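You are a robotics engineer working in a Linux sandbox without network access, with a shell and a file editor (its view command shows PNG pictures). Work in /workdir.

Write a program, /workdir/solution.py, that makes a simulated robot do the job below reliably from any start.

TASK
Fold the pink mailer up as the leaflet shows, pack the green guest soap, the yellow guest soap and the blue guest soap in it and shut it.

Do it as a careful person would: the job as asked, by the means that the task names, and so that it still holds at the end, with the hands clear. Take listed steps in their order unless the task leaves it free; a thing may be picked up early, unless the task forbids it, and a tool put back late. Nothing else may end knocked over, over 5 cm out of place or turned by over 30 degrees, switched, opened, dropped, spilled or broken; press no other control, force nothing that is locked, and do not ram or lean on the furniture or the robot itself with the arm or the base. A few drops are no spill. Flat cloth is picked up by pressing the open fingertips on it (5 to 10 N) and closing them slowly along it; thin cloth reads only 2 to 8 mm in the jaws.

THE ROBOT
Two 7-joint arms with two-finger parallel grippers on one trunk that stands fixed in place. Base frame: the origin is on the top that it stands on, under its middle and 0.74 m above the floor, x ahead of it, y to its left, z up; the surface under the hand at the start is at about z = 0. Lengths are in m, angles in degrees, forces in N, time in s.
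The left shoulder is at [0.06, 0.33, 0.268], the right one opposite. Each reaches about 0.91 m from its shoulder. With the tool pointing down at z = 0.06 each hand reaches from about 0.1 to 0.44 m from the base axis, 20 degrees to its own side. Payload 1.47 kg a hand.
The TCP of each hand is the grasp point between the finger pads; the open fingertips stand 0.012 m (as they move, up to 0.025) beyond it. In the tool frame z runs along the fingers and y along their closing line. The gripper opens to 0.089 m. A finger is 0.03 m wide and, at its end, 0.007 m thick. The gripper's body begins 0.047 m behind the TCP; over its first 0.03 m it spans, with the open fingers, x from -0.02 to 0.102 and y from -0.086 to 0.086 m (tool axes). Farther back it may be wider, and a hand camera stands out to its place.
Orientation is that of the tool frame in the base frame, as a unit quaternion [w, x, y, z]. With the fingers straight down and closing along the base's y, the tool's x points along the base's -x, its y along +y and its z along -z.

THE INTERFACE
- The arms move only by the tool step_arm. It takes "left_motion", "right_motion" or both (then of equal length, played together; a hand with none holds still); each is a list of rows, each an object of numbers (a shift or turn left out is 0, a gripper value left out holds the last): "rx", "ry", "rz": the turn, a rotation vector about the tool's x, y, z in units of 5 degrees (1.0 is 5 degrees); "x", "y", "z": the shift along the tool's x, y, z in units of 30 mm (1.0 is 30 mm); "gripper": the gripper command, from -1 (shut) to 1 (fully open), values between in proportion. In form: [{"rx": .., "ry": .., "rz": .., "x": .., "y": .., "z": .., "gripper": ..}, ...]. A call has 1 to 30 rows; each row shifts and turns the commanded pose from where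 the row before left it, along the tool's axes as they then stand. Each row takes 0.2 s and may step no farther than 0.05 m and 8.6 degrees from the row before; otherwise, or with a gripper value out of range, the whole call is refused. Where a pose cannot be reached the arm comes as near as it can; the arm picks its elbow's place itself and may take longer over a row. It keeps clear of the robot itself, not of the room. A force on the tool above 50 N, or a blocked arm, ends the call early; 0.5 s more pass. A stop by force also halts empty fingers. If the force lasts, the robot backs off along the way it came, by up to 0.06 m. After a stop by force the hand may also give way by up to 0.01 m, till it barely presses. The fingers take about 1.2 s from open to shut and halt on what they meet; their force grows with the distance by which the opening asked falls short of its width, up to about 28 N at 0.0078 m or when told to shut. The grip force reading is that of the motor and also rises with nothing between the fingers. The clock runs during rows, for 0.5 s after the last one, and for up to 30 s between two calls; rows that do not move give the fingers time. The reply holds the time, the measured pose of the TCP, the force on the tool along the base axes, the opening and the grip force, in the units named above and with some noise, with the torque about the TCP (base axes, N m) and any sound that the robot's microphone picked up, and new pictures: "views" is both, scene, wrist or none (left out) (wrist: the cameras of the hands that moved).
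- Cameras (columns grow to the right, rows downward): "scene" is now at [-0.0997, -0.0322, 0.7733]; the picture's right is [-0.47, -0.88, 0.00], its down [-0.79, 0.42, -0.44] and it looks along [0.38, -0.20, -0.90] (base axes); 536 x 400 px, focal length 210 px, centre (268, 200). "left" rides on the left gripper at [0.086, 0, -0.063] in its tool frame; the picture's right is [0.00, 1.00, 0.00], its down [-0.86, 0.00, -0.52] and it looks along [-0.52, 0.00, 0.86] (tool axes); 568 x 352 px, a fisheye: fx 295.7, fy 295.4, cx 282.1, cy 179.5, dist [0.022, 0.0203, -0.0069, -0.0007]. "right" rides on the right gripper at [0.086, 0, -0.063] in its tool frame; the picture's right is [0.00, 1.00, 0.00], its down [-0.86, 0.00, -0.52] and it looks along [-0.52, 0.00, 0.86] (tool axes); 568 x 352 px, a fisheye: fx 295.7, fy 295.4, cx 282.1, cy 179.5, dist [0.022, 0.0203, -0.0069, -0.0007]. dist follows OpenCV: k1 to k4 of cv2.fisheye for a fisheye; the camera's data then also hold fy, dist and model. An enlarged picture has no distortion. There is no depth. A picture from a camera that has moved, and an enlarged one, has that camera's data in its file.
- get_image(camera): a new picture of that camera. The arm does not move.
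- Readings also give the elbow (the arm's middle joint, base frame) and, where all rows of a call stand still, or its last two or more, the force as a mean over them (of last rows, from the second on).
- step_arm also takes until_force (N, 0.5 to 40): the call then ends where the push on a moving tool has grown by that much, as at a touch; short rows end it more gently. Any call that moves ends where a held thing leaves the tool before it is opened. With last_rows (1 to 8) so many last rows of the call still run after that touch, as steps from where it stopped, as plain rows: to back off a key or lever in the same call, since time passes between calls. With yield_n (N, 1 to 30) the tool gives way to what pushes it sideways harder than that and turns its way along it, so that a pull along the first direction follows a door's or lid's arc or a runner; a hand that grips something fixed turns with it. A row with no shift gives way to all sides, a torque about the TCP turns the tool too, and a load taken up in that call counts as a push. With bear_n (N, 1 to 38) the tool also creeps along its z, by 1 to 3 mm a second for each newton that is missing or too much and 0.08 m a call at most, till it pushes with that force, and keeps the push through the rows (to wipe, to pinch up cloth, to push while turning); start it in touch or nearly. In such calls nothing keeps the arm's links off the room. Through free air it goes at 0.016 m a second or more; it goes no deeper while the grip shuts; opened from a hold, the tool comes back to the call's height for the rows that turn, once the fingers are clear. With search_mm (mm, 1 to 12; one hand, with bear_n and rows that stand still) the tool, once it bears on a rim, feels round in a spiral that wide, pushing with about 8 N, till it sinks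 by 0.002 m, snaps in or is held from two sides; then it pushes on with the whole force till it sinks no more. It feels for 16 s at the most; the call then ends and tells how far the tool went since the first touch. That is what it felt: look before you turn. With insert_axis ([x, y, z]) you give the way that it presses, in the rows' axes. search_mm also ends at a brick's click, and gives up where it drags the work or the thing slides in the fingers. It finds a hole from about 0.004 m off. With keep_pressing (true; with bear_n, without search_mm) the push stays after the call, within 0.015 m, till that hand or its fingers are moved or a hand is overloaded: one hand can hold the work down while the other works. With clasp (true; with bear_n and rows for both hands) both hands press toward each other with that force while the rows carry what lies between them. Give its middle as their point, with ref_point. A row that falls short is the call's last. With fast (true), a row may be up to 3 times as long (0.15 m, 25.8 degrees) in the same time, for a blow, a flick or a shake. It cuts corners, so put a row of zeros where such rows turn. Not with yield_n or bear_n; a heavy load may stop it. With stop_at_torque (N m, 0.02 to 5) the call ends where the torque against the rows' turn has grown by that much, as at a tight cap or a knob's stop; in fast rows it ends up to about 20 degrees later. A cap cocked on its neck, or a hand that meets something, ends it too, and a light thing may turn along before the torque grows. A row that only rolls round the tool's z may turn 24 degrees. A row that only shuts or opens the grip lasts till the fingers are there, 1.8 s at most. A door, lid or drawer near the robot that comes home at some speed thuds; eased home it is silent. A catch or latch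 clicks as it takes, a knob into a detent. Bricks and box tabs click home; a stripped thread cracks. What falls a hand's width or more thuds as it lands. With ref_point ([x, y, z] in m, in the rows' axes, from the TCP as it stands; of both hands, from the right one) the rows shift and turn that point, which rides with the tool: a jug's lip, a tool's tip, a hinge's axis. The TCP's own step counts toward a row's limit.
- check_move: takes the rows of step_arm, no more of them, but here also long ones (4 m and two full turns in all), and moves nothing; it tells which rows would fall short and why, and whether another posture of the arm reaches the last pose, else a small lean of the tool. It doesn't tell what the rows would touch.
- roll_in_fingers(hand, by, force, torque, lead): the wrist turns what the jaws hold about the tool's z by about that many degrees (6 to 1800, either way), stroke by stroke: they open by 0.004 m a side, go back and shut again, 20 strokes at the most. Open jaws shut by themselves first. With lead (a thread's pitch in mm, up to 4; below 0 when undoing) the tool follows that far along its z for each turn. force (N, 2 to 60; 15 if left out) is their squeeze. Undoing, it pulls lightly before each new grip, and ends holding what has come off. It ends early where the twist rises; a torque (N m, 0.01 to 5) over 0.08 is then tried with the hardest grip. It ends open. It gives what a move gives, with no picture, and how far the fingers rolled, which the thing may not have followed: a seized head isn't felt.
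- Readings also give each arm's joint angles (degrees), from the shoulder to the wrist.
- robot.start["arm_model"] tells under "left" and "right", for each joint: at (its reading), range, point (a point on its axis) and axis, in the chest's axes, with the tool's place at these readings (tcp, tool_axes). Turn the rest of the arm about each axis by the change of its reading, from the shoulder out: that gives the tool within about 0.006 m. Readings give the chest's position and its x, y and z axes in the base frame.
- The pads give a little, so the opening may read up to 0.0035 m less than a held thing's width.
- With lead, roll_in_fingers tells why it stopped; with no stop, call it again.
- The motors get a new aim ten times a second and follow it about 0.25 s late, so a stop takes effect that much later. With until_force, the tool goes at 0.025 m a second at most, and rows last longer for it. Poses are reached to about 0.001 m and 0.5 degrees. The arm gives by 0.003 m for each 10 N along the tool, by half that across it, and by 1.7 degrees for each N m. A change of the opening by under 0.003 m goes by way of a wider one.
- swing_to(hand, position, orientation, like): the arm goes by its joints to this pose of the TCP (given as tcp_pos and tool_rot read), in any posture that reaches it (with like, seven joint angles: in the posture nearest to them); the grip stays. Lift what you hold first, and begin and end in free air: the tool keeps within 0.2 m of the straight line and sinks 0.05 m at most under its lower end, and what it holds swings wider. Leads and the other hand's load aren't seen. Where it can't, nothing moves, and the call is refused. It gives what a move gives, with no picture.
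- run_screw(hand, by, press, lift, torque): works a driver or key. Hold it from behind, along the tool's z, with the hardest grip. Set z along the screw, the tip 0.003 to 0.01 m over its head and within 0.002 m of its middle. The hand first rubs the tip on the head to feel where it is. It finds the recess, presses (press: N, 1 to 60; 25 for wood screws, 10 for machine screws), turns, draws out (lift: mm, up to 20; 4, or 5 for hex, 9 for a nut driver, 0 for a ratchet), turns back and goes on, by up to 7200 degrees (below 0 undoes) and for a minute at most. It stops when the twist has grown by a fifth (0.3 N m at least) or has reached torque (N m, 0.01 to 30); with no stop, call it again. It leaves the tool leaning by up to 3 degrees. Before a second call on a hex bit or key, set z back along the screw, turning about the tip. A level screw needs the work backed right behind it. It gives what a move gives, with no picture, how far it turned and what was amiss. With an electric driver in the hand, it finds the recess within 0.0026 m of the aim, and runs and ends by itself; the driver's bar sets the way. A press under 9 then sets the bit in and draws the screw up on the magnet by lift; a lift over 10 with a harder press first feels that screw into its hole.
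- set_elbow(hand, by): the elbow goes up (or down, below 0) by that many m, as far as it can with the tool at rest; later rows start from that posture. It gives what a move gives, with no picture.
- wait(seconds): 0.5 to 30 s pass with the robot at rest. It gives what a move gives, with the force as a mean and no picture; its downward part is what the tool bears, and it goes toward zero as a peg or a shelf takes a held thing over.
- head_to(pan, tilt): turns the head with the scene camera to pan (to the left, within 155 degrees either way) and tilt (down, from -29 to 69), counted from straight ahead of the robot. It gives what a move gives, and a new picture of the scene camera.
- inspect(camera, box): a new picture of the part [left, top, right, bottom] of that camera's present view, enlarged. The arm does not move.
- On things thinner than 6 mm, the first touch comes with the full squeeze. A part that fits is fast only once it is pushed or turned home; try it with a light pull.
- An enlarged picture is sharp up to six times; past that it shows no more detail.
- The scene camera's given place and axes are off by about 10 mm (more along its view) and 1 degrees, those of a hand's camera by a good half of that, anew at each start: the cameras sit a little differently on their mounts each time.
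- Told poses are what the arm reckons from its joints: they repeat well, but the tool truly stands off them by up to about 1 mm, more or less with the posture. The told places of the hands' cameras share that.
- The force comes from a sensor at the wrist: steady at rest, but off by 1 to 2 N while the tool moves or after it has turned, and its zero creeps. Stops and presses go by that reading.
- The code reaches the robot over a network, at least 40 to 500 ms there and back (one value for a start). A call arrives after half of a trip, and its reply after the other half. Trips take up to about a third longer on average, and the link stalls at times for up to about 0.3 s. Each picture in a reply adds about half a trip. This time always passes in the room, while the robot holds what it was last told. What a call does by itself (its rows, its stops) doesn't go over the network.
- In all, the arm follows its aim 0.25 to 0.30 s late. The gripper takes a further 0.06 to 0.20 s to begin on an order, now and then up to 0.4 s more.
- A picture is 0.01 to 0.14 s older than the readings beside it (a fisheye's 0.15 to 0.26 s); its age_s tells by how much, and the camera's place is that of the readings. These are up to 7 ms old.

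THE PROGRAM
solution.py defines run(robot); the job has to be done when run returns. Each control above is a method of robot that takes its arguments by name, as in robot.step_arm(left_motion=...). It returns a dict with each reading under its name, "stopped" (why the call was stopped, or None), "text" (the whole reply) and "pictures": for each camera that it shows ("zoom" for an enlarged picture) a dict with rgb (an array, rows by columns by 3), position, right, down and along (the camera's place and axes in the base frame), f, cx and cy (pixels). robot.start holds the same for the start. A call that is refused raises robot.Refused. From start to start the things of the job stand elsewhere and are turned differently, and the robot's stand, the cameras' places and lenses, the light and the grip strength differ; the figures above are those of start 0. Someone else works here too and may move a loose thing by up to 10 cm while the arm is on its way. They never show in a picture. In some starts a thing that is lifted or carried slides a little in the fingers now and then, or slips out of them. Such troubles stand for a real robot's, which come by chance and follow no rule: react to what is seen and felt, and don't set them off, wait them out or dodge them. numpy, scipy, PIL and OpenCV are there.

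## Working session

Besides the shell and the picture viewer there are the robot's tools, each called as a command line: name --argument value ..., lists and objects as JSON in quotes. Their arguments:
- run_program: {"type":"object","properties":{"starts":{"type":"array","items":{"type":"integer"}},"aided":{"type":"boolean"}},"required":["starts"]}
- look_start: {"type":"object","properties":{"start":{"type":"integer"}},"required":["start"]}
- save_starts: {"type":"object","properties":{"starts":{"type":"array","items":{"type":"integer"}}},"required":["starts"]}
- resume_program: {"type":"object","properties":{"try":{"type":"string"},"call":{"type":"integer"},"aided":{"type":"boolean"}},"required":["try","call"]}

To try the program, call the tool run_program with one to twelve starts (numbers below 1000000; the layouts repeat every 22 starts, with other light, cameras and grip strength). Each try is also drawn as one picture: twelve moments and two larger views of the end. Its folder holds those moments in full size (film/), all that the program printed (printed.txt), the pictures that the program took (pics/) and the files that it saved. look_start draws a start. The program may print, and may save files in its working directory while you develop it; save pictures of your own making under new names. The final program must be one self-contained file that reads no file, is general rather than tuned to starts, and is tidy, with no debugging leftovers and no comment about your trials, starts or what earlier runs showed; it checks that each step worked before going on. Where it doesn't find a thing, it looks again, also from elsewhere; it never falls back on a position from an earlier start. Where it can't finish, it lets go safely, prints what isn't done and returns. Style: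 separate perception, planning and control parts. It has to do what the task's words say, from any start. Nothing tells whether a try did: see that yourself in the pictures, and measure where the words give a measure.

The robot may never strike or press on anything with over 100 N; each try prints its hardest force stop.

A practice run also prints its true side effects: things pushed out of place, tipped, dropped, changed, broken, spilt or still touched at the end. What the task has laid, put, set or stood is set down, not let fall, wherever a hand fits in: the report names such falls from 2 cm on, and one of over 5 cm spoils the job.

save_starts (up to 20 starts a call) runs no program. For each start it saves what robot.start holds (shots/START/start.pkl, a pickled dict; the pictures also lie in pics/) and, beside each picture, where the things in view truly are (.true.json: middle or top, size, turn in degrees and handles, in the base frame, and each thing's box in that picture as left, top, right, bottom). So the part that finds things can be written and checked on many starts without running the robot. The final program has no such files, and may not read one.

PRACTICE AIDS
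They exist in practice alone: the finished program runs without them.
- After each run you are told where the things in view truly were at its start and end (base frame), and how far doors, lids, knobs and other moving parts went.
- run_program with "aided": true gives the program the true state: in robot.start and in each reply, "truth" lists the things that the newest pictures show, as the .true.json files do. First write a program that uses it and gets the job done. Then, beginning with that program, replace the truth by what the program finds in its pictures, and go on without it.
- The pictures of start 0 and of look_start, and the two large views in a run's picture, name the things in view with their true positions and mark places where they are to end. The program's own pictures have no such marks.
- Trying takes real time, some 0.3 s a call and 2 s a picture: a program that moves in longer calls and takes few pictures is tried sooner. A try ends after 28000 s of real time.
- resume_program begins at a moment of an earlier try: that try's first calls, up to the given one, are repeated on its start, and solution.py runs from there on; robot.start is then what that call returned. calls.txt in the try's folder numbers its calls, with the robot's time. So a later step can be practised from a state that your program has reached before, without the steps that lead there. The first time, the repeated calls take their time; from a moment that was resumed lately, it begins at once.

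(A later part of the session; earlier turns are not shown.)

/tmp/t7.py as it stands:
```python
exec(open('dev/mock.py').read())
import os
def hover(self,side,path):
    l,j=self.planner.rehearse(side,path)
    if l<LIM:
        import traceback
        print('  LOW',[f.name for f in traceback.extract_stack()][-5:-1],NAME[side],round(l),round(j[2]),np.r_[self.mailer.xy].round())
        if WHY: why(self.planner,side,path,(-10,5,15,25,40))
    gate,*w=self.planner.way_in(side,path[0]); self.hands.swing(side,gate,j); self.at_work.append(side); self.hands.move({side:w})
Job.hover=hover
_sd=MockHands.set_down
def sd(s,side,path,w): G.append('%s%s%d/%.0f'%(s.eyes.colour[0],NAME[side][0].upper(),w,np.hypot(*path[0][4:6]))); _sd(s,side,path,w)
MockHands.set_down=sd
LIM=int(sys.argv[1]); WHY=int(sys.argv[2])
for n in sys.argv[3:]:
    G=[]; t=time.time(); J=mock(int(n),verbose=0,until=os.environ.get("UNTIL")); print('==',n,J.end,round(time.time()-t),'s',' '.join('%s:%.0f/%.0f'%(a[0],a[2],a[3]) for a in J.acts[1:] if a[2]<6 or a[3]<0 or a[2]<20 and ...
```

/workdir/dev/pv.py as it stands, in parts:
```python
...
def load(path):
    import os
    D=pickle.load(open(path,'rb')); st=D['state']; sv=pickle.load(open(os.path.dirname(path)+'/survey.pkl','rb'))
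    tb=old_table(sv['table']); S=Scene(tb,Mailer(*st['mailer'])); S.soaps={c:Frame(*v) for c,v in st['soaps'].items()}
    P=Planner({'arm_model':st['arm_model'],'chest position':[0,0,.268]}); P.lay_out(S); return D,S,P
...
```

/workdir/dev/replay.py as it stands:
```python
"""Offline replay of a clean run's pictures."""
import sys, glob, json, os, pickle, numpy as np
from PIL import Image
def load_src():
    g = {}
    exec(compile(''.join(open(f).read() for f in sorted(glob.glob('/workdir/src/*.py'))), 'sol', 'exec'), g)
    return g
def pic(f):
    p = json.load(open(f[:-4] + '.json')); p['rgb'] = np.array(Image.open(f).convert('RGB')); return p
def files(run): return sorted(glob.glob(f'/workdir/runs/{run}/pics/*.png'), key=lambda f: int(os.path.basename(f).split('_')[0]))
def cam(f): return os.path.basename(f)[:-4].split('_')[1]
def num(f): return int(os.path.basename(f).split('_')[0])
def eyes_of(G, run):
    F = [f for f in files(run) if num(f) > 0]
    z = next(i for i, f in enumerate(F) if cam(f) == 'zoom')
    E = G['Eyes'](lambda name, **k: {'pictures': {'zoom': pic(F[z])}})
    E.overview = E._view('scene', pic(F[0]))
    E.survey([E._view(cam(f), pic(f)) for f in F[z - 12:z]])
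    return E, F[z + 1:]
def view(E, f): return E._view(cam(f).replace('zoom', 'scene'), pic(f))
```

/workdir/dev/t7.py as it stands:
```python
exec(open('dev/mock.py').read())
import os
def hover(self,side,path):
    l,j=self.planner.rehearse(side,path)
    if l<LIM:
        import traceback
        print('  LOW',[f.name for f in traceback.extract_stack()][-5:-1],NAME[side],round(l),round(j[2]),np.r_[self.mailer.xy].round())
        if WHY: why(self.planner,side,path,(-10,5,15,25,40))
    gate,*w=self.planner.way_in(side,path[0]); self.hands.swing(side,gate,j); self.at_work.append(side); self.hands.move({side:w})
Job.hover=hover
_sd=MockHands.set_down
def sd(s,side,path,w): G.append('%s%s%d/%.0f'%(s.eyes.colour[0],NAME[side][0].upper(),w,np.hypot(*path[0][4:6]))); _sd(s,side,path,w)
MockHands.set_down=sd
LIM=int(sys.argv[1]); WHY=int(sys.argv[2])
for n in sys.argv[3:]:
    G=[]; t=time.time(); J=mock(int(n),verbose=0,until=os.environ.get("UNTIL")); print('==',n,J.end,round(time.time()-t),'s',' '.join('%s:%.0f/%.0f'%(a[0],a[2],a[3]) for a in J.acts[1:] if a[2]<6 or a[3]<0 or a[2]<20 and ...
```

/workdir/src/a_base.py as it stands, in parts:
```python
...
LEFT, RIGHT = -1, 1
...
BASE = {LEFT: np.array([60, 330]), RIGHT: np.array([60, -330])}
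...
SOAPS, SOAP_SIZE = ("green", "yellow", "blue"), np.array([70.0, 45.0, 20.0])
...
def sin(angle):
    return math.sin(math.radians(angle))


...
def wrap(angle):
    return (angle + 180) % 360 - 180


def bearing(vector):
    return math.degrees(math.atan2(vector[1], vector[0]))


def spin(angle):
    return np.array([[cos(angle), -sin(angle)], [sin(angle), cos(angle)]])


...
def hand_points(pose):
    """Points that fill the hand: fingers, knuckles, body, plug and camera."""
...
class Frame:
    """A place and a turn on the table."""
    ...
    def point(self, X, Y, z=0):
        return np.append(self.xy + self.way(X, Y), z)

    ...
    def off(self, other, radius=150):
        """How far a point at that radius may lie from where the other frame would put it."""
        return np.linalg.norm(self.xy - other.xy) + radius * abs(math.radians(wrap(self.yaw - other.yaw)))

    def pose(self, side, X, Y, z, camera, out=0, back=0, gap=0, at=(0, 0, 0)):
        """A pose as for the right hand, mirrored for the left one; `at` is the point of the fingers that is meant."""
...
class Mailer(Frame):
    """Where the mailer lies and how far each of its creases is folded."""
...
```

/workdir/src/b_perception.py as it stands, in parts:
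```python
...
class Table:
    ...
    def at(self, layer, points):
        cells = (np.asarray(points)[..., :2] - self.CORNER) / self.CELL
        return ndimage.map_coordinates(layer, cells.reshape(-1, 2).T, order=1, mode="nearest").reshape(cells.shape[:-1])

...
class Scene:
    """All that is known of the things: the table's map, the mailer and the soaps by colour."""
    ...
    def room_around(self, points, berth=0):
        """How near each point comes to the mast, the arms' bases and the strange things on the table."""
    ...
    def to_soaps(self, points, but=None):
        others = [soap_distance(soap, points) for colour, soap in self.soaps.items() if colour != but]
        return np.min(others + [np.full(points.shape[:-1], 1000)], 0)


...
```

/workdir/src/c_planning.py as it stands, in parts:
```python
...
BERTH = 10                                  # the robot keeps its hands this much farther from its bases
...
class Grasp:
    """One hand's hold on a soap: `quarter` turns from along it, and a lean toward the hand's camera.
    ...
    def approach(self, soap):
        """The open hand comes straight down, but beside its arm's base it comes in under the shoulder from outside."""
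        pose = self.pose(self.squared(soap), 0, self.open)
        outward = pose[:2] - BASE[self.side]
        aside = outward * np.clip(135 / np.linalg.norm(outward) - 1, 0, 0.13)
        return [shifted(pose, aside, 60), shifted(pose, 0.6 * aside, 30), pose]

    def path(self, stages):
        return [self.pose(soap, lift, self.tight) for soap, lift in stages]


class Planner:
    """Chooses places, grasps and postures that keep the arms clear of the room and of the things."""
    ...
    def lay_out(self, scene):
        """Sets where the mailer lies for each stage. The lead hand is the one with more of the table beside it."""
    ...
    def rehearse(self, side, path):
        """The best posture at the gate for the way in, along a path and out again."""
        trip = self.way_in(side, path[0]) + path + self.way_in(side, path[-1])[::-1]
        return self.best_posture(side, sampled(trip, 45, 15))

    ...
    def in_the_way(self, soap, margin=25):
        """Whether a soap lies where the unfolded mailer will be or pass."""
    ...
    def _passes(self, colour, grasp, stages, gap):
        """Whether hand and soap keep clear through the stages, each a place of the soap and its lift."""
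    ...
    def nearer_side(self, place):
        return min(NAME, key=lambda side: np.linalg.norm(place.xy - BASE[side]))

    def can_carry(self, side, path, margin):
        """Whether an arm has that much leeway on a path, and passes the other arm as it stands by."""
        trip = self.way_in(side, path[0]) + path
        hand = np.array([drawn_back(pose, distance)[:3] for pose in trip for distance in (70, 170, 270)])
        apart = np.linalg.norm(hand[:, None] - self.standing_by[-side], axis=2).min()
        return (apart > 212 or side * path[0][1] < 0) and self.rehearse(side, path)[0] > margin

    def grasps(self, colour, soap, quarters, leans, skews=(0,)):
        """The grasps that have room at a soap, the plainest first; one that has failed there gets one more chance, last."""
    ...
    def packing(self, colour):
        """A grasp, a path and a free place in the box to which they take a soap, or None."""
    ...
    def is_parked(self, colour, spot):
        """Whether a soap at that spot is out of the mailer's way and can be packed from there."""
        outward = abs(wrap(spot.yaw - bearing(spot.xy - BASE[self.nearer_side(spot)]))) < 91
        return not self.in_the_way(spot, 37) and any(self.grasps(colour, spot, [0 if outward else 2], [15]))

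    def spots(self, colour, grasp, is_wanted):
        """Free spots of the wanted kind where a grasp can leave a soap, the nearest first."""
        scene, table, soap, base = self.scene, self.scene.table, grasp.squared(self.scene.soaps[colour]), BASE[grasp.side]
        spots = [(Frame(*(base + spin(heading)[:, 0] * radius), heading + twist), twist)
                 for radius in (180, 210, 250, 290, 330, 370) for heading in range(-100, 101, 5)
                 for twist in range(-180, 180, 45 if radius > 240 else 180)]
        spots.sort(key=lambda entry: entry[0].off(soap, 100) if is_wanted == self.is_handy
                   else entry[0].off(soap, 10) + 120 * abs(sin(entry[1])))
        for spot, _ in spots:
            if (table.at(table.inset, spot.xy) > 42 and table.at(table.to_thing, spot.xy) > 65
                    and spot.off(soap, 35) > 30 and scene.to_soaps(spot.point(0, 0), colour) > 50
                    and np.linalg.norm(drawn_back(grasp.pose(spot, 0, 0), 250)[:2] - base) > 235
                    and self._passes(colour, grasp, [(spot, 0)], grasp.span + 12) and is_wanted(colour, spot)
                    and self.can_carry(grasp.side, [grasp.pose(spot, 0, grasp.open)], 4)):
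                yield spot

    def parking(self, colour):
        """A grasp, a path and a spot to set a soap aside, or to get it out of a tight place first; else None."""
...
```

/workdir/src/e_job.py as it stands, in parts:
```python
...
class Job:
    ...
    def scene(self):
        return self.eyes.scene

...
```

```bash
cd /workdir && cat > /tmp/q82.py <<'E'
import sys,time; sys.path.insert(0,'dev')
from replay import *
np.set_printoptions(suppress=True, precision=1, linewidth=200)
G=load_src(); globals().update({k:v for k,v in G.items() if k[0]!='_' and k not in('view','run')})
t,s,m=pickle.load(open(f'/tmp/s82_640.pkl','rb'))
T=object.__new__(Table); T.__dict__=t
S=Scene(T,Mailer(*m)); full={c[0]:c for c in SOAPS}
S.soaps={full[k]:Frame(*v) for k,v in s.items()}
P=Planner(pickle.load(open('shots/16/start.pkl','rb'))); P.lay_out(S)
print({k:v.xy for k,v in P.stations.items()},P.low,P.high)
nom=Frame(*(BASE[LEFT]+spin(15)[:,0]*250),15)
for soap in (nom,S.soaps['green'],Frame(304,394,16),Frame(302,394,16),Frame(302,394,15)):
  print(soap.xy,soap.yaw,'parked',P.is_parked('green',soap),'thing',T.at(T.to_thing,soap.xy))
  for q in (0,2):
    g=Grasp(LEFT,q,15,0)
    for gap in (g.open,g.span+9):
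        hand=np.vstack([hand_points(g.pose(soap,l,gap)) for l in (0,9)])
        r=S.room_around(hand,BERTH); i=r.argmin()
        print('   q',q,'gap',gap,'room',r[i].round(1),hand[i],'h',T.at(T.height,hand[i]),'passes',P._passes('green',g,[(soap,0),(soap,9)],gap),'leeway',P.rehearse(LEFT,[g.pose(soap,0,gap)])[0], P.can_carry(LEFT,[g.pose(soap,0,gap)],4))
t0=time.time(); r=P.parking('green'); print(r and (r[0].kind,r[2].xy,r[2].yaw),time.time()-t0)
g=r[0]
print([(sp.xy.round().tolist(),sp.yaw) for sp in itertools.islice(P.spots('green',g,P.is_parked),15)])
E
OMP_NUM_THREADS=1 python3 /tmp/q82.py; grep -n "def off" -A4 src/a_base.py; python3 /tmp/r82.py 126_start82 2>&1 | tail -30
```

```text
{'flat': array([100., -10.]), 'lid': array([ 205., -100.]), 'front': array([255., -15.]), -1: array([275., -90.]), 1: array([275.,  55.]), 'shut': array([ 275., -130.])} [-260. -750.] [590. 646.]
[301.5 394.7] 15.0 parked True thing 69.12400679788826
   q 0 gap 66.0 room 8.1 [359.9 360.7  71.8] h 65.0 passes True leeway 30.0 True
   q 0 gap 54.0 room 7.5 [360.5 360.8  74.2] h 65.0 passes False leeway 30.0 True
   q 2 gap 66.0 room 21.8 [192.1 365.4 282. ] h 65.0 passes True leeway -4.837503331485095 False
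   q 2 gap 54.0 room 21.1 [191.5 365.2 284.4] h 65.0 passes True leeway -5.183529128351211 False
[302. 393.] 15.0 parked False thing 68.1765574290202
   q 0 gap 66.0 room 7.0 [360.4 359.   71.8] h 65.0 passes False leeway 30.0 True
   q 0 gap 54.0 room 6.6 [361.  359.1  74.2] h 65.0 passes False leeway 30.0 True
   q 2 gap 66.0 room 21.8 [192.6 363.7 282. ] h 65.0 passes True leeway -4.8911289433413 False
   q 2 gap 54.0 room 21.2 [192.  363.5 284.4] h 65.0 passes True leeway -5.240528446837061 False
[304. 394.] 16.0 parked False thing 66.5109542334217
   q 0 gap 66.0 room 5.0 [363.  361.   71.8] h 65.0 passes False leeway 30.0 True
   q 0 gap 54.0 room 4.6 [363.6 361.2  74.2] h 65.0 passes False leeway 30.0 True
   q 2 gap 66.0 room 24.1 [195.1 362.8 282. ] h 65.0 passes True leeway -2.9894748507327904 False
   q 2 gap 54.0 room 23.4 [194.5 362.6 284.4] h 65.0 passes True leeway -3.3516720925455274 False
[302. 394.] 16.0 parked False thing 68.43977145995319
   q 0 gap 66.0 room 7.0 [361.  361.   71.8] h 65.0 passes False leeway 30.0 True
   q 0 gap 54.0 room 6.4 [361.6 361.2  74.2] h 65.0 passes False leeway 30.0 True
   q 2 gap 66.0 room 22.1 [193.1 362.8 282. ] h 65.0 passes True leeway -4.712955487061208 False
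   q 2 gap 54.0 room 21.5 [192.5 362.6 284.4] h 65.0 passes True leeway -5.065442772529536 False
[302. 394.] 15.0 parked False thing 68.43977145995319
   q 0 gap 66.0 room 7.6 [360.4 360.   71.8] h 65.0 passes False leeway 30.0 True
   q 0 gap 54.0 room 7.0 [361.  360.1  74.2] h 64.99999999999999 passes False leeway 30.0 True
   q 2 gap 66.0 room 22.1 [192.6 364.7 282. ] h 65.0 passes True leeway -4.598005454156009 False
   q 2 gap 54.0 room 21.4 [192.  364.5 284.4] h 65.0 passes True leeway -4.947058729160062 False
((-1, 0, 0, 0), array([301.5, 394.7]), -165.0) 0.374957799911499
[([301.0, 395.0], -165.0), ([287.0, 436.0], 25.0), ([295.0, 416.0], -160.0), ([323.0, 453.0], 25.0), ([277.0, 455.0], 30.0), ([287.0, 436.0], -155.0), ([311.0, 475.0], 30.0), ([265.0, 473.0], 35.0), ([323.0, 453.0], -155.0), ([277.0, 455.0], -150.0), ([359.0, 469.0], 25.0), ([298.0, 496.0], 35.0), ([311.0, 475.0], -150.0), ([346.0, 495.0], 30.0), ([252.0, 491.0], 40.0)]
169:    def off(self, other, radius=150):
170-        """How far a point at that radius may lie from where the other frame would put it."""
171-        return np.linalg.norm(self.xy - other.xy) + radius * abs(math.radians(wrap(self.yaw - other.yaw)))
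172-
173-    def pose(self, side, X, Y, z, camera, out=0, back=0, gap=0, at=(0, 0, 0)):
survey {'g': [342, 170, 46], 'y': [183, 256, 5], 'b': [216, -326, 120]}
[29, 51, 73, 95, 119, 150, 173, 200, 219, 247, 274, 293, 321, 355, 379, 407, 440, 459, 490, 516, 548, 572, 591, 617, 640, 663, 686, 709, 732, 756, 780, 803, 826, 849, 872, 897, 920]
51 {'g': [301, 393, 15], 'y': [182, 256, 4], 'b': [216, -325, 120]}
73 {'g': [301, 394, 195], 'y': [209, 434, 34], 'b': [216, -325, 119]}
95 {'g': [301, 394, 15], 'y': [209, 434, 34], 'b': [226, -390, -20]}
119 {'g': [301, 394, 16], 'y': [208, 434, 34], 'b': [226, -390, -21]}
572 {'g': [301, 394, 195], 'y': [209, 433, 33], 'b': [278, -1, -1]}
617 {'g': [302, 394, 196], 'y': [279, -91, 179], 'b': [278, -148, 0]}
663 {'g': [304, 394, 16], 'y': [279, -91, -1], 'b': [278, -148, 179]}
```

```bash
cd /workdir && cat /tmp/r82.py; cat dev/m.sh; OMP_NUM_THREADS=1 python3 /tmp/r82.py 126_start83 2>&1 | tail -14; nproc
```

```text
import sys; sys.path.insert(0,'dev')
from replay import *
import cv2
np.set_printoptions(suppress=True, precision=1, linewidth=200)
G=load_src(); globals().update({k:v for k,v in G.items() if k[0]!='_' and k not in('view','run')})
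run=sys.argv[1]; E,_=eyes_of(G,run)
F=[f for f in files(run) if num(f)>0]; calls=[l.split() for l in open(f'runs/{run}/calls.txt') if l[0].isdigit()]
by={int(c[0]):f for c,f in zip([c for c in calls if c[3] in('get_image','inspect','head_to')],F)}
fs=lambda:{c[0]:np.r_[s.xy,s.yaw].round().astype(int).tolist() for c,s in E.scene.soaps.items()}
print('survey',fs())
looks=[n for n in by if cam(by[n])=='zoom'][1:]; print(looks)
for n in looks[1:5]+looks[-16:-10:2]:
    E.find_soaps([view(E,by[k]) for k in (n-3,n-2,n)]); print(n,fs())
pickle.dump((E.scene.table.__dict__,fs()),open(f'/tmp/{run}.pkl','wb'))
T=E.scene.table; im=np.dstack([np.uint8((T.to_thing<0)*255),np.uint8((T.inset>0)*90),np.uint8((T.to_thing<65)*120)])
for s in E.scene.soaps.values(): cv2.polylines(im,[np.int32((s.placed(SOAP_CORNERS)-T.CORNER)/4)[:,::-1].copy()],True,(255,255,255))
a=cv2.resize(im[60:240,130:414][::-1,::-1],None,fx=2,fy=2,interpolation=0)[:352]
cv2.imwrite('/tmp/a.png',np.hstack([pic(by[looks[-1]-3])['rgb'],a])[...,::-1])
#!/bin/bash
# mock many layouts on two cores: m.sh LIM N...
cd /workdir; L=$1; shift; printf '%s\n' "$@" | xargs -P2 -n1 sh -c 'python3 dev/t7.py '$L' 0 $0 2>&1 | tail -8 | cut -c1-230'
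survey {'g': [308, 195, 10], 'y': [191, 272, 8], 'b': [369, -272, 33]}
[30, 53, 75, 97, 122, 154, 177, 202, 221, 247, 275, 294, 319, 351, 376, 403, 438, 457, 490, 516, 550, 554, 558, 583, 602, 627, 651, 670, 695, 714, 739, 758, 784, 804, 825, 850, 871]
53 {'g': [294, 414, 20], 'y': [191, 272, 8], 'b': [369, -271, 33]}
75 {'g': [294, 414, 20], 'y': [198, 445, 40], 'b': [369, -271, 33]}
97 {'g': [294, 414, 20], 'y': [198, 446, 40], 'b': [425, -297, 5]}
122 {'g': [294, 415, 20], 'y': [198, 446, 40], 'b': [424, -297, 185]}
554 {'g': [294, 415, 20], 'y': [198, 446, 40], 'b': [426, -297, 4]}
583 {'g': [294, 415, 20], 'y': [198, 446, 39], 'b': [281, -4, 180]}
627 {'g': [282, -93, 180], 'y': [198, 446, 40], 'b': [285, -150, 3]}
2
```

```bash
cd /workdir && OMP_NUM_THREADS=1 dev/m.sh -5 16 17 2>&1 | cut -c1-400 | tail -30; cat dev/mock.py | head -120
```

```text
== 17 done 35 s  clasps 2 gL45/0 yL45/15 bR45/0 bR45/15 gL45/15 yL45/15 slowest 3
== 16 done 57 s  clasps 2 gL45/0 yL45/22 bR45/15 bR45/15 gL45/15 yL45/15 slowest 18
exec(open('/workdir/dev/pv.py').read())
for f in sorted(glob.glob('/workdir/src/[de]*.py')): exec(compile(open(f).read(),f,'exec'))
import json
from scipy.spatial.distance import cdist
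def truth(n):
    T={}
    for f in glob.glob('/workdir/shots/%d/pics/*.true.json'%n):
        for t in json.load(open(f))['things']: T[t['name']]=t
    return T
def real_scene(n):
    for f in sorted(glob.glob('/workdir/runs/*/survey.pkl'))[::-1]:
        d=f.rsplit('/',1)[0]
        if int(d.split('start')[1])%22==n and glob.glob(d+'/00[23]?_look.pkl'):
            return load(sorted(glob.glob(d+'/00[23]?_look.pkl'))[0])[1]
    return load_sc(n,'p')[0]
def links(arm,j):
    pts,_,tool=[x[0] for x in arm.forward(j[None])]; tcp=pts[-1]; c=[pts[1],pts[3],pts[5],tcp-tool[:,2]*130]
    return np.vstack([np.linspace(a,b,14) for a,b in zip(c,c[1:])]),tcp,tool
def body(arm,j,gap):
    L,tcp,tool=links(arm,j); hand_points(np.r_[np.zeros(6),gap]); H=HAND_SHAPES[round(gap)]; H=H[H[:,2]>-160]
    return np.vstack([L,tcp+tool[:,2]*finger_reach(gap)+H@tool.T]),np.r_[np.full(14,50),np.full(14,42),np.full(14,38),np.zeros(len(H))]
class MockHands(Hands):
    def __init__(s,P,start):
        s.P=P; s.last=start; s.aim={q:Hands.measured(s,q,WIDE) for q in NAME}; s.J={q:np.array(start[NAME[q]+'_joint angles']) for q in NAME}; s.busy=LEFT; s.notes=[]
    heard=property(lambda s:'click',lambda s,v:None)
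    def joints(s,side): return s.J[side]
    def apart(s):
        (a,ra),(b,rb)=[body(s.P.arms[q],s.J[q],s.aim[q][6]) for q in NAME]; return (cdist(a,b)-ra[:,None]-rb).min()
    def swing(s,side,pose,joints):
        s.aim[side]=pose; d=[]; l=[]; z=[]
        for j in np.linspace(s.J[side],joints,14): s.J[side]=j; d.append(s.apart()); l.append(s.P.leeway(side,j[None])[0])
        s.notes.append(('S'+NAME[side][0],min(d),min(l)))
    def move(s,paths,pace=35,alarms=6):
        rows=s._timed(paths,max(pace,25)); s.busy=min(paths); d=[1e3]; l=[1e3]
        for k in range(len(rows[min(rows)])):
            for q in rows:
                s.aim[q]=rows[q][k]; j,ok=s.P.arms[q].follow(s.J[q][None],rows[q][k]); l.append(s.P.leeway(q,j)[0])
                if not ok[0]: raise Trouble('mock: out of reach')
                s.J[q]=j[0]
            if k%3==0 or k==len(rows[q])-1: d.append(s.apart())
        if s.notes and s.notes[-1][0]=='m': o=s.notes.pop(); d.append(o[1]); l.append(o[2])
        s.notes.append(('m',min(d),min(l)))
    def settle(s,*a): pass
    def wait(s,*a): pass
    def gap(s,side): return 10 if s.aim[side][6]==3 else s.aim[side][6]
    def measured(s,side,gap=None): return s.aim[side]
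    def press(s,side,*a): s.move({side:at_height(s.aim[side],2)})
    def bear(s,side,way,force): s.move({side:at_height(s.aim[side],0)}); return 3
    def pinch(s,side,t): s.grip(side,0)
    def holds(s,*a): return True
    def set_down(s,side,path,width):
        Hands.set_down(s,side,path,width); S=s.P.scene; c=s.eyes.colour; so=S.soaps[c]
        so=Frame(*so.xy,so.yaw+(path[0][3]-so.yaw+45)%90-45); t=Frame(*path[-1][:2],so.yaw+path[-1][3]-path[0][3]); S.soaps[c]=Frame(*t.placed(-so.local(path[0][:2])),t.yaw)
class MockEyes:
    def __init__(s,S): s.S=S; s.scene=None; s.noise=None
    def turn_head(s): pass
    def all_views(s): return []
    def survey(s,v): s.scene=s.S
    def look(s,e):
        if s.noise: e=s.noise(s.scene.mailer,e)
        M=s.scene.mailer
        for c,f in list(s.scene.soaps.items()):
            if is_packed(M,f): s.scene.soaps[c]=Frame(*e.placed(M.local(f.xy)),f.yaw+e.yaw-M.yaw)
        s.scene.mailer=e; return True
    def confirm(s,c): pass
    def confirm_soap(s,cam,c): s.colour=c; return s.scene.soaps[c], LYING
def mock(n,S=None,verbose=1,until=None,hook=None,noise=None):
    start=pickle.load(open(f'/workdir/shots/{n}/start.pkl','rb'))
    class R: pass
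    R.start=start; J=Job(R); J.hands=MockHands(J.planner,start); J.eyes=J.hands.eyes=MockEyes(S or real_scene(n)); real=J.attempt; J.acts=[]
    def attempt(action,*a):
        if action.__name__==until: raise Unfinished('until')
        J.hands.notes=[]; t=time.process_time(); J.eyes.noise=noise if action.__name__=='push' else None; real(action,*a); N=J.hands.notes; M=J.mailer
        J.acts.append((action.__name__,min([x[1] for x in N if x[0]!='m']+[999]),min([x[1] for x in N]+[999]),min([x[2] for x in N]+[999]),time.process_time()-t))
        if hook: hook(J,action.__name__)
        if not N: raise Unfinished("idle "+action.__name__)
        if verbose: print('%-10s (%.0f,%.0f,%.0f) %.0fs'%(action.__name__,*M.xy,wrap(M.yaw),time.process_time()-t),' '.join('%s%.0f'%x[:2]+('/%.0f'%x[2] if x[2]<5 else '') for x in N[-14:]),flush=True)
    J.attempt=attempt; J.end='done'
    try: J.run()
    except Unfinished as e: J.end=str(e)
    return J
def show(J,a): pass
if __name__=='__main__' and sys.argv[0].endswith('mock.py'): print(mock(int(sys.argv[1])).end)
def grasp_table(P,colour,sides=NAME):
    S=P.scene; soap=S.soaps[colour]; print(colour,soap.xy.round(),round(soap.yaw))
    for side in sides:
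        for q in range(4):
          for skew in SKEWS[:5-2*(q%2)]:
            o=[]
            for lean in LEANS:
                g=Grasp(side,q,lean,skew); H=np.vstack([hand_points(g.pose(g.squared(soap),l,g.span+9)) for l in (0,9)])
                r=S.room_around(H,BERTH).min()-8; so=S.to_soaps(H,colour).min()-2; m=(S.mailer.distance(H)-np.where(H[:,2]>20,11,2.5)).min()
                if r>-12 and so>0 and m>0:
                    lee=P.rehearse(side,[g.pose(g.squared(soap),0,g.span+9)])[0]
                    if lee>-15: o.append('%d:room%.0f,LEE%.0f'%(lean,r,lee))
            if o: print(' ',NAME[side],q,skew,' '.join(o))
```

```bash
cd /workdir && cat > /tmp/q83.py <<'E'
import sys,time; sys.path.insert(0,'dev')
from replay import *
np.set_printoptions(suppress=True, precision=1, linewidth=200)
G=load_src(); globals().update({k:v for k,v in G.items() if k[0]!='_' and k not in('view','run')})
t,s=pickle.load(open('/tmp/126_start83.pkl','rb')); m=pickle.load(open(f'/tmp/s82_640.pkl','rb'))[2]
T=object.__new__(Table); T.__dict__=t
S=Scene(T,Mailer(277,52,-90,m[3])); full={c[0]:c for c in SOAPS}
S.soaps={full[k]:Frame(*v) for k,v in {'g': [294, 415, 20], 'y': [198, 446, 40], 'b': [426, -297, 4]}.items()}
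P=Planner(pickle.load(open('shots/17/start.pkl','rb'))); P.lay_out(S)
print({k:v.xy for k,v in P.stations.items()},P.low,P.high)
for _ in range(2):
    g,path,goal=P.packing('blue'); soap=S.soaps['blue']; ap=g.approach(soap)
    print(g.kind,P.rehearse(g.side,path),P.rehearse(g.side,ap+path))
    print(np.array(ap+path[:3])); print(path[-1])
    P.failures+=[(soap,g.kind)]*2
E
OMP_NUM_THREADS=1 python3 /tmp/q83.py; sed -n 545,575p runs/126_start83/calls.txt | cut -c1-200; grep -n "def sampled" -A16 src/a_base.py
```

```text
{'flat': array([100., -10.]), 'lid': array([ 205., -100.]), 'front': array([255., -15.]), -1: array([275., -90.]), 1: array([275.,  55.]), 'shut': array([ 275., -130.])} [-260. -747.] [590.  644.9]
(1, 0, 15, 0) (np.float64(30.0), array([-16.2, -42.7,  19.7, 143.1,  13.5,  78.3, -13.2])) (np.float64(30.0), array([-16. , -42.7,  19.7, 143.8,  13.5,  77.5, -13.1]))
[[ 434.  -296.4   72.9    4.    15.     1.    66. ]
 [ 434.  -296.4   42.9    4.    15.     1.    66. ]
 [ 434.  -296.4   12.9    4.    15.     1.    66. ]
 [ 434.  -296.4   12.9    4.    15.     1.    37. ]
 [ 434.  -296.4   40.9    4.    15.     1.    37. ]
 [ 410.4 -271.6   40.9   23.    13.8    5.9   37. ]]
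[ 273.    -3.    15.9 -180.   -15.    -0.    37. ]
545 1309.3 s swing_to
546 1312.4 s swing_to
547 1312.5 s get_image
548 1312.8 s get_image
549 1313.0 s get_image
550 1313.7 s inspect
551 1320.6 s get_image
552 1320.8 s get_image
553 1321.1 s get_image
554 1321.8 s inspect
555 1328.6 s get_image
556 1328.8 s get_image
557 1329.0 s get_image
558 1329.8 s inspect
559 1337.4 s step_arm
560 1338.5 s swing_to
561 1340.6 s step_arm
562 1342.5 s step_arm
563 1344.2 s step_arm
564 1344.3 s get_image
565 1346.7 s step_arm
566 1348.1 s step_arm
567 1349.7 s wait
568 1356.4 s step_arm
569 1362.9 s step_arm
570 1363.8 s step_arm
571 1366.0 s step_arm
572 1368.5 s step_arm
573 1370.0 s step_arm
574 1371.6 s wait
575 1373.7 s step_arm
114:def sampled(path, pace, turn_pace):
115-    legs = [between(a, b, steps_needed(a, b, pace, turn_pace)) for a, b in zip(path, path[1:])]
116-    return sum(legs, [path[0]])
117-
118-
119-def block_points(*limits):
120-    """A grid of points through a block, given the low and high end along each axis."""
121-    lines = [np.linspace(low, high, 2 + int((high - low) / 22)) for low, high in limits]
122-    return np.stack(np.meshgrid(*lines), -1).reshape(-1, len(limits))
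123-
124-
125-HAND_SHAPES = {}
126-
127-
128-def hand_points(pose):
129-    """Points that fill the hand: fingers, knuckles, body, plug and camera."""
130-    gap = round(pose[6])Traceback (most recent call last):
  File "/tmp/q83.py", line 12, in <module>
    g,path,goal=P.packing('blue'); soap=S.soaps['blue']; ap=g.approach(soap)
    ^^^^^^^^^^^
TypeError: cannot unpack non-iterable NoneType object
```

```bash
cd /workdir && cat > /tmp/q83.py <<'E'
import sys,time; sys.path.insert(0,'dev')
from replay import *
np.set_printoptions(suppress=True, precision=1, linewidth=200)
G=load_src(); globals().update({k:v for k,v in G.items() if k[0]!='_' and k not in('view','run')})
t,s=pickle.load(open('/tmp/126_start83.pkl','rb')); m=pickle.load(open(f'/tmp/s82_640.pkl','rb'))[2]
T=object.__new__(Table); T.__dict__=t
S=Scene(T,Mailer(277,52,-90,m[3])); full={c[0]:c for c in SOAPS}
S.soaps={full[k]:Frame(*v) for k,v in {'g': [294, 415, 20], 'y': [198, 446, 40], 'b': [426, -297, 4]}.items()}
P=Planner(pickle.load(open('shots/17/start.pkl','rb'))); P.lay_out(S)
R=np.random.default_rng(0)
for k in range(14):
    S.soaps['blue']=Frame(*(np.array([425.5,-297,4.5+180*(k%2)])+R.normal(0,.7,3))); S.mailer=Mailer(*(np.array([278,51,-90])+R.normal(0,[1.5,1.5,.5])),m[3])
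    g,path,goal=P.packing('blue'); soap=S.soaps['blue']; ap=g.approach(soap)
    a,b=P.rehearse(g.side,path),P.rehearse(g.side,ap+path)
    print(g.kind,a[0],b[0],a[1],b[1],ap[0][3],path[0][3],path[-1][3])
E
OMP_NUM_THREADS=1 python3 /tmp/q83.py; grep -n "def postures" -A42 src/a_base.py; grep -n "def between" -B12 -A10 src/a_base.py
```

```text
(1, 0, 15, 0) 29.93627005619829 30.0 [-16.2 -42.7  19.7 143.1  13.5  78.3 -14.1] [-16.  -42.7  19.7 143.8  13.5  77.5 -14. ] 4.948295855310292 4.948295855310292 -179.81920247254527
(1, 2, 15, 0) 30.0 30.0 [-16.2 -42.7  19.7 143.1  13.5  78.3 -13.1] [-16.  -42.7  19.7 143.8  13.5  77.5 -13. ] 364.00738533493507 364.00738533493507 -179.9793370103264
(1, 0, 15, 0) 29.773537931493472 29.900966425633406 [-16.2 -42.7  19.7 143.1  13.5  78.3 -12.8] [-16.  -42.7  19.7 143.8  13.5  77.5 -12.7] 3.6278623369228598 3.6278623369228598 -180.15815007818458
(1, 2, 15, 0) 30.0 30.0 [-16.2 -42.7  19.7 143.1  13.5  78.3 -13.5] [-16.  -42.7  19.7 143.8  13.5  77.5 -13.4] 364.41002573593914 364.41002573593914 -179.8242449649535
(1, 0, 15, 0) 30.0 30.0 [-16.2 -42.7  19.7 143.1  13.5  78.3 -13.1] [-16.  -42.7  19.7 143.8  13.5  77.5 -13.1] 3.979550525452339 3.979550525452339 -179.88990243826498
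(1, 2, 15, 0) 29.77984587562267 29.906409683655 [-16.2 -42.7  19.7 143.1  13.5  78.3 -13.6] [-16.  -42.7  19.7 143.8  13.5  77.5 -13.5] 364.38854249305984 364.38854249305984 -179.82231364548005
(1, 0, 15, 0) 29.591403948011013 29.71790569096803 [-16.2 -42.7  19.7 143.1  13.5  78.3 -14.2] [-16.  -42.7  19.7 143.8  13.5  77.5 -14.1] 5.048782829042935 5.048782829042935 -179.24303811263047
(1, 0, 15, 0) 24.67934158189776 -14.114346084700173 [  36.2  -42.7  -19.7  143.   -13.5   78.3 -125.7] [   3.6  -39.9    5.   144.2    3.3   75.6 -143.4] 184.68511894123048 184.68511894123048 -179.019870841775
(1, 0, 15, 0) 30.0 30.0 [-16.2 -42.7  19.7 143.1  13.5  78.3 -13.8] [-16.  -42.7  19.7 143.8  13.5  77.5 -13.7] 4.750166287461269 4.750166287461269 -179.67176253246183
(1, 2, 15, 0) 30.0 29.623635564966627 [ -9.6 -41.4  14.8 143.2  10.   77.4 -10.1] [-16.  -42.7  19.7 143.8  13.5  77.5 -13.8] 364.80090458637557 364.80090458637557 -180.33085128601954
(1, 0, 15, 0) 30.0 30.0 [ -9.6 -41.4  14.8 143.2  10.   77.4 -11.2] [ -9.4 -41.4  14.8 144.   10.   76.6 -11.2] 5.717557513991096 5.717557513991096 -180.12928627273698
(1, 0, 15, 0) 22.81867727141416 -18.074946619881985 [  36.2  -42.7  -19.7  143.   -13.5   78.3 -125.7] [   3.6  -39.9    5.   144.2    3.3   75.6 -143.4] 184.94334683597742 184.94334683597742 -179.65815690461173
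(1, 0, 15, 0) 30.0 30.0 [ -9.6 -41.4  14.8 143.2  10.   77.4 -11.2] [ -9.4 -41.4  14.8 144.   10.   76.6 -11.2] 5.775407954329822 5.775407954329822 -179.53247500594298
(1, 2, 15, 0) 30.0 30.0 [-16.2 -42.7  19.7 143.1  13.5  78.3 -13.6] [-16.  -42.7  19.7 143.8  13.5  77.5 -13.5] 364.63196343475875 364.63196343475875 -180.54557305880962
310:    def postures(self, pose, swivels):
311-        sense, heading = self.axes[0, 2], bearing(pose[:2] + 4 * pose[4:6] - self.points[0, :2])
312-        guess = [sense * heading, -25, 0, 145, 0, 50, sense * wrap(heading - pose[3])]
313-        joints, reached = self.follow(np.tile(guess, (len(swivels), 1)), pose, swivels)
314-        joints[:, 6] = wrap(joints[:, 6])
315-        return joints, reached
316-
317-    def play(self, joints):
318-        """How many degrees a posture is from the joints' ends, from folding onto itself and from a dead point."""
319-        ends = np.minimum(joints - self.limits[:, 0], self.limits[:, 1] - joints).min(1)
320-        _, shoulder, swivel, elbow, roll, *_ = joints.T
321-        folding = self.limits[3, 1] - elbow - 0.25 * np.maximum(swivel - 15, 0) - 0.06 * np.maximum(roll, 0)
322-        return np.min([ends - 1, folding - 1, np.hypot(shoulder, abs(swivel) - 90) - 15], 0)
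97-
98-def pose_change(a, b):
99-    change = b - a
100-    change[3] = wrap(change[3])
101-    return change
102-
103-
104-def steps_needed(a, b, pace, turn_pace=7):
105-    change = pose_change(a, b)
106-    return max(1, math.ceil(np.linalg.norm(change[:3]) / pace), math.ceil(np.linalg.norm(change[3:6]) / turn_pace))
107-
108-
109:def between(a, b, steps):
110-    """Even steps from pose a to pose b; the fingers go to their new gap at once."""
111-    return [with_gap(b - pose_change(a, b) * (1 - k / steps), b[6]) for k in range(1, steps + 1)]
112-
113-
114-def sampled(path, pace, turn_pace):
115-    legs = [between(a, b, steps_needed(a, b, pace, turn_pace)) for a, b in zip(path, path[1:])]
116-    return sum(legs, [path[0]])
117-
118-
119-def block_points(*limits):
```

```bash
cd /workdir && python3 - <<'E'
import sys; sys.path.insert(0,'dev'); from ed import *
sub('c','''        """Whether a soap at that spot is out of the mailer's way and can be packed from there."""
        outward = abs(wrap(spot.yaw - bearing(spot.xy - BASE[self.nearer_side(spot)]))) < 91
        return not self.in_the_way(spot, 37) and any(self.grasps(colour, spot, [0 if outward else 2], [15]))
''','''        """Whether a soap at that spot is out of the mailer's way, and can be packed even if it lies a little off."""
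        outward = abs(wrap(spot.yaw - bearing(spot.xy - BASE[self.nearer_side(spot)]))) < 91
        nearby = [Frame(*spot.point(X, Y)[:2], spot.yaw) for X in (-2, 2) for Y in (-2, 2)]
        return (not self.in_the_way(spot, 37)
                and all(any(self.grasps(colour, place, [0 if outward else 2], [15])) for place in nearby))
''')
sub('c','''        for spot, _ in spots:
            if (table.at(table.inset, spot.xy) > 42 and table.at(table.to_thing, spot.xy) > 65
                    and spot.off(soap, 35) > 30 and scene.to_soaps(spot.point(0, 0), colour) > 50
''','''        for spot, _ in spots:
            is_new = spot.off(soap, 0) + 40 * abs(sin(spot.yaw - soap.yaw)) > 30
            if (table.at(table.inset, spot.xy) > 42 and table.at(table.to_thing, spot.xy) > 65
                    and is_new and scene.to_soaps(spot.point(0, 0), colour) > 50
''')
E
OMP_NUM_THREADS=1 python3 /tmp/q82.py | grep -v "^   q"; OMP_NUM_THREADS=1 dev/m.sh -5 16 17 0 1 2 3 4 5 6 7 8 9 10 11 12 13 14 15 18 19 20 21 2>&1 | cut -c1-200 | tail -50
```

```text
{'flat': array([100., -10.]), 'lid': array([ 205., -100.]), 'front': array([255., -15.]), -1: array([275., -90.]), 1: array([275.,  55.]), 'shut': array([ 275., -130.])} [-260. -750.] [590. 646.]
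[301.5 394.7] 15.0 parked False thing 69.12400679788826
[302. 393.] 15.0 parked False thing 68.1765574290202
[304. 394.] 16.0 parked False thing 66.5109542334217
[302. 394.] 16.0 parked False thing 68.43977145995319
[302. 394.] 15.0 parked False thing 68.43977145995319
((-1, 0, 0, 0), array([286.6, 435.7]), 25.0) 0.5190958976745605
[([287.0, 436.0], 25.0), ([323.0, 453.0], 25.0), ([277.0, 455.0], 30.0), ([287.0, 436.0], -155.0), ([311.0, 475.0], 30.0), ([265.0, 473.0], 35.0), ([323.0, 453.0], -155.0), ([277.0, 455.0], -150.0), ([359.0, 469.0], 25.0), ([298.0, 496.0], 35.0), ([311.0, 475.0], -150.0), ([346.0, 495.0], 30.0), ([252.0, 491.0], 40.0), ([265.0, 473.0], -145.0), ([295.0, 416.0], 65.0)]
== 17 done 31 s  clasps 2 gL45/0 yL45/15 bR45/0 bR45/15 gL45/15 yL45/15 slowest 4
== 16 done 56 s  clasps 2 gL45/0 yL45/22 bR45/15 bR45/15 gL45/15 yL45/15 slowest 19
== 0 done 28 s  clasps 2 gL45/22 yL45/0 bR45/15 gL45/15 yL45/15 slowest 4
== 1 done 42 s  clasps 2 gL45/0 yL70/38 yL45/15 bR45/15 bR45/15 gL45/15 yL45/15 slowest 8
== 2 done 39 s  clasps 2 gL45/0 yL45/15 bR45/15 gL45/15 yL45/15 slowest 12
== 4 done 26 s  clasps 2 bR70/22 gL45/15 yL45/15 bR45/15 slowest 8
== 5 done 38 s  clasps 5 bL45/15 gR45/15 yR45/15 bL45/15 slowest 10
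== 3 done 84 s pack_one:160/-21 clasps 5 gR45/30 yL70/22 yL45/15 bL45/15 gR45/15 slowest 42
== 6 done 26 s  clasps 2 gL45/15 bR45/0 gL45/15 yL45/15 bR45/15 slowest 2
== 7 done 36 s  clasps 4 bL70/46 bL45/15 gR45/15 yR45/15 bL45/15 slowest 6
== 8 done 34 s  clasps 2 gL45/0 yL70/15 bR45/15 gL45/15 yL45/15 bR45/15 slowest 10
== 9 done 27 s  clasps 2 bR45/0 gL45/15 yL45/15 bR45/15 slowest 4
== 10 done 39 s  clasps 2 gL45/0 yL45/22 bR45/15 gL45/15 yL45/15 slowest 11
== 11 done 47 s  clasps 2 gL45/0 yL70/30 bR70/15 bR45/15 gL45/15 yL45/15 slowest 19
  LOW ['fold_ears', 'hold_for_side', 'hold_down', 'reach'] right -5 29 [275.  90.]
== 12 done 30 s stand_lid:82/-4 fold_ears:10/-6 clasps 3 bR70/0 gL45/15 yL45/15 bR45/15 slowest 4
== 13 done 30 s  clasps 2 gL70/15 yL45/0 bR45/15 gL45/15 yL45/15 slowest 7
== 14 done 28 s clasp:117/-0 clasps 4 bL45/22 gR45/15 yR45/15 bL45/15 slowest 4
    ~~~~~~~~^^^^^^^^^^^^^^^^^^^^
  File "/workdir/src/e_job.py", line 13, in succeeds
    action(*arguments)
    ~~~~~~^^^^^^^^^^^^
  File "/workdir/src/e_job.py", line 383, in seek_soaps
    self.eyes.find_soaps(self.eyes.all_views())
    ^^^^^^^^^^^^^^^^^^^^
AttributeError: 'MockEyes' object has no attribute 'find_soaps'
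== 15 done 38 s  clasps 3 gL45/0 yL45/22 bR45/15 gL45/15 yL45/15 slowest 11
== 19 done 23 s  clasps 4 gR45/15 yR45/15 bL45/15 slowest 1
== 20 done 24 s  clasps 2 bR45/0 gL45/15 yL45/15 bR45/15 slowest 4
== 21 done 38 s  clasps 2 gL45/15 bR45/0 gL45/15 yL45/15 bR45/15 slowest 15
```

```bash
cd /workdir && cat dev/t7.py; rm -rf /tmp/src_new; cp -r src /tmp/src_new; cp keep/src_126/c_planning.py src/c_planning.py; OMP_NUM_THREADS=1 dev/m.sh -5 3 12 2>&1 | cut -c1-200 | tail; cp /tmp/src_new/c_planning.py src/c_planning.py; diff -rq src keep/src_126
```

```text
exec(open('dev/mock.py').read())
import os
def hover(self,side,path):
    l,j=self.planner.rehearse(side,path)
    if l<LIM:
        import traceback
        print('  LOW',[f.name for f in traceback.extract_stack()][-5:-1],NAME[side],round(l),round(j[2]),np.r_[self.mailer.xy].round())
        if WHY: why(self.planner,side,path,(-10,5,15,25,40))
    gate,*w=self.planner.way_in(side,path[0]); self.hands.swing(side,gate,j); self.at_work.append(side); self.hands.move({side:w})
Job.hover=hover
_sd=MockHands.set_down
def sd(s,side,path,w): G.append('%s%s%d/%.0f'%(s.eyes.colour[0],NAME[side][0].upper(),w,np.hypot(*path[0][4:6]))); _sd(s,side,path,w)
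MockHands.set_down=sd
LIM=int(sys.argv[1]); WHY=int(sys.argv[2])
for n in sys.argv[3:]:
    G=[]; t=time.time(); J=mock(int(n),verbose=0,until=os.environ.get("UNTIL")); print('==',n,J.end,round(time.time()-t),'s',' '.join('%s:%.0f/%.0f'%(a[0],a[2],a[3]) for a in J.acts[1:] if a[2]<6 or a[3]<0 or a[2]<20 and a[0] in('clasp','park_one','pack_one')), 'clasps',sum(a[0]=='clasp' for a in J.acts),' '.join(G),'slowest %.0f'%max(a[4] for a in J.acts),flush=True)
  LOW ['fold_ears', 'hold_for_side', 'hold_down', 'reach'] right -5 29 [275.  90.]
== 12 done 31 s stand_lid:82/-4 fold_ears:10/-6 clasps 3 bR70/0 gL45/15 yL45/15 bR45/15 slowest 4
== 3 done 85 s pack_one:160/-21 clasps 5 gR45/30 yL70/22 yL45/15 bL45/15 gR45/15 slowest 44
Files src/c_planning.py and keep/src_126/c_planning.py differ
```

```bash
cd /workdir && cat src/*.py > solution.py && python3 -c "import ast;ast.parse(open('solution.py').read())" && awk 'length>125' solution.py | wc -l; wc -l solution.py; rm -rf keep/src_127; cp -r src keep/src_127
```

```text
0
2168 solution.py
```

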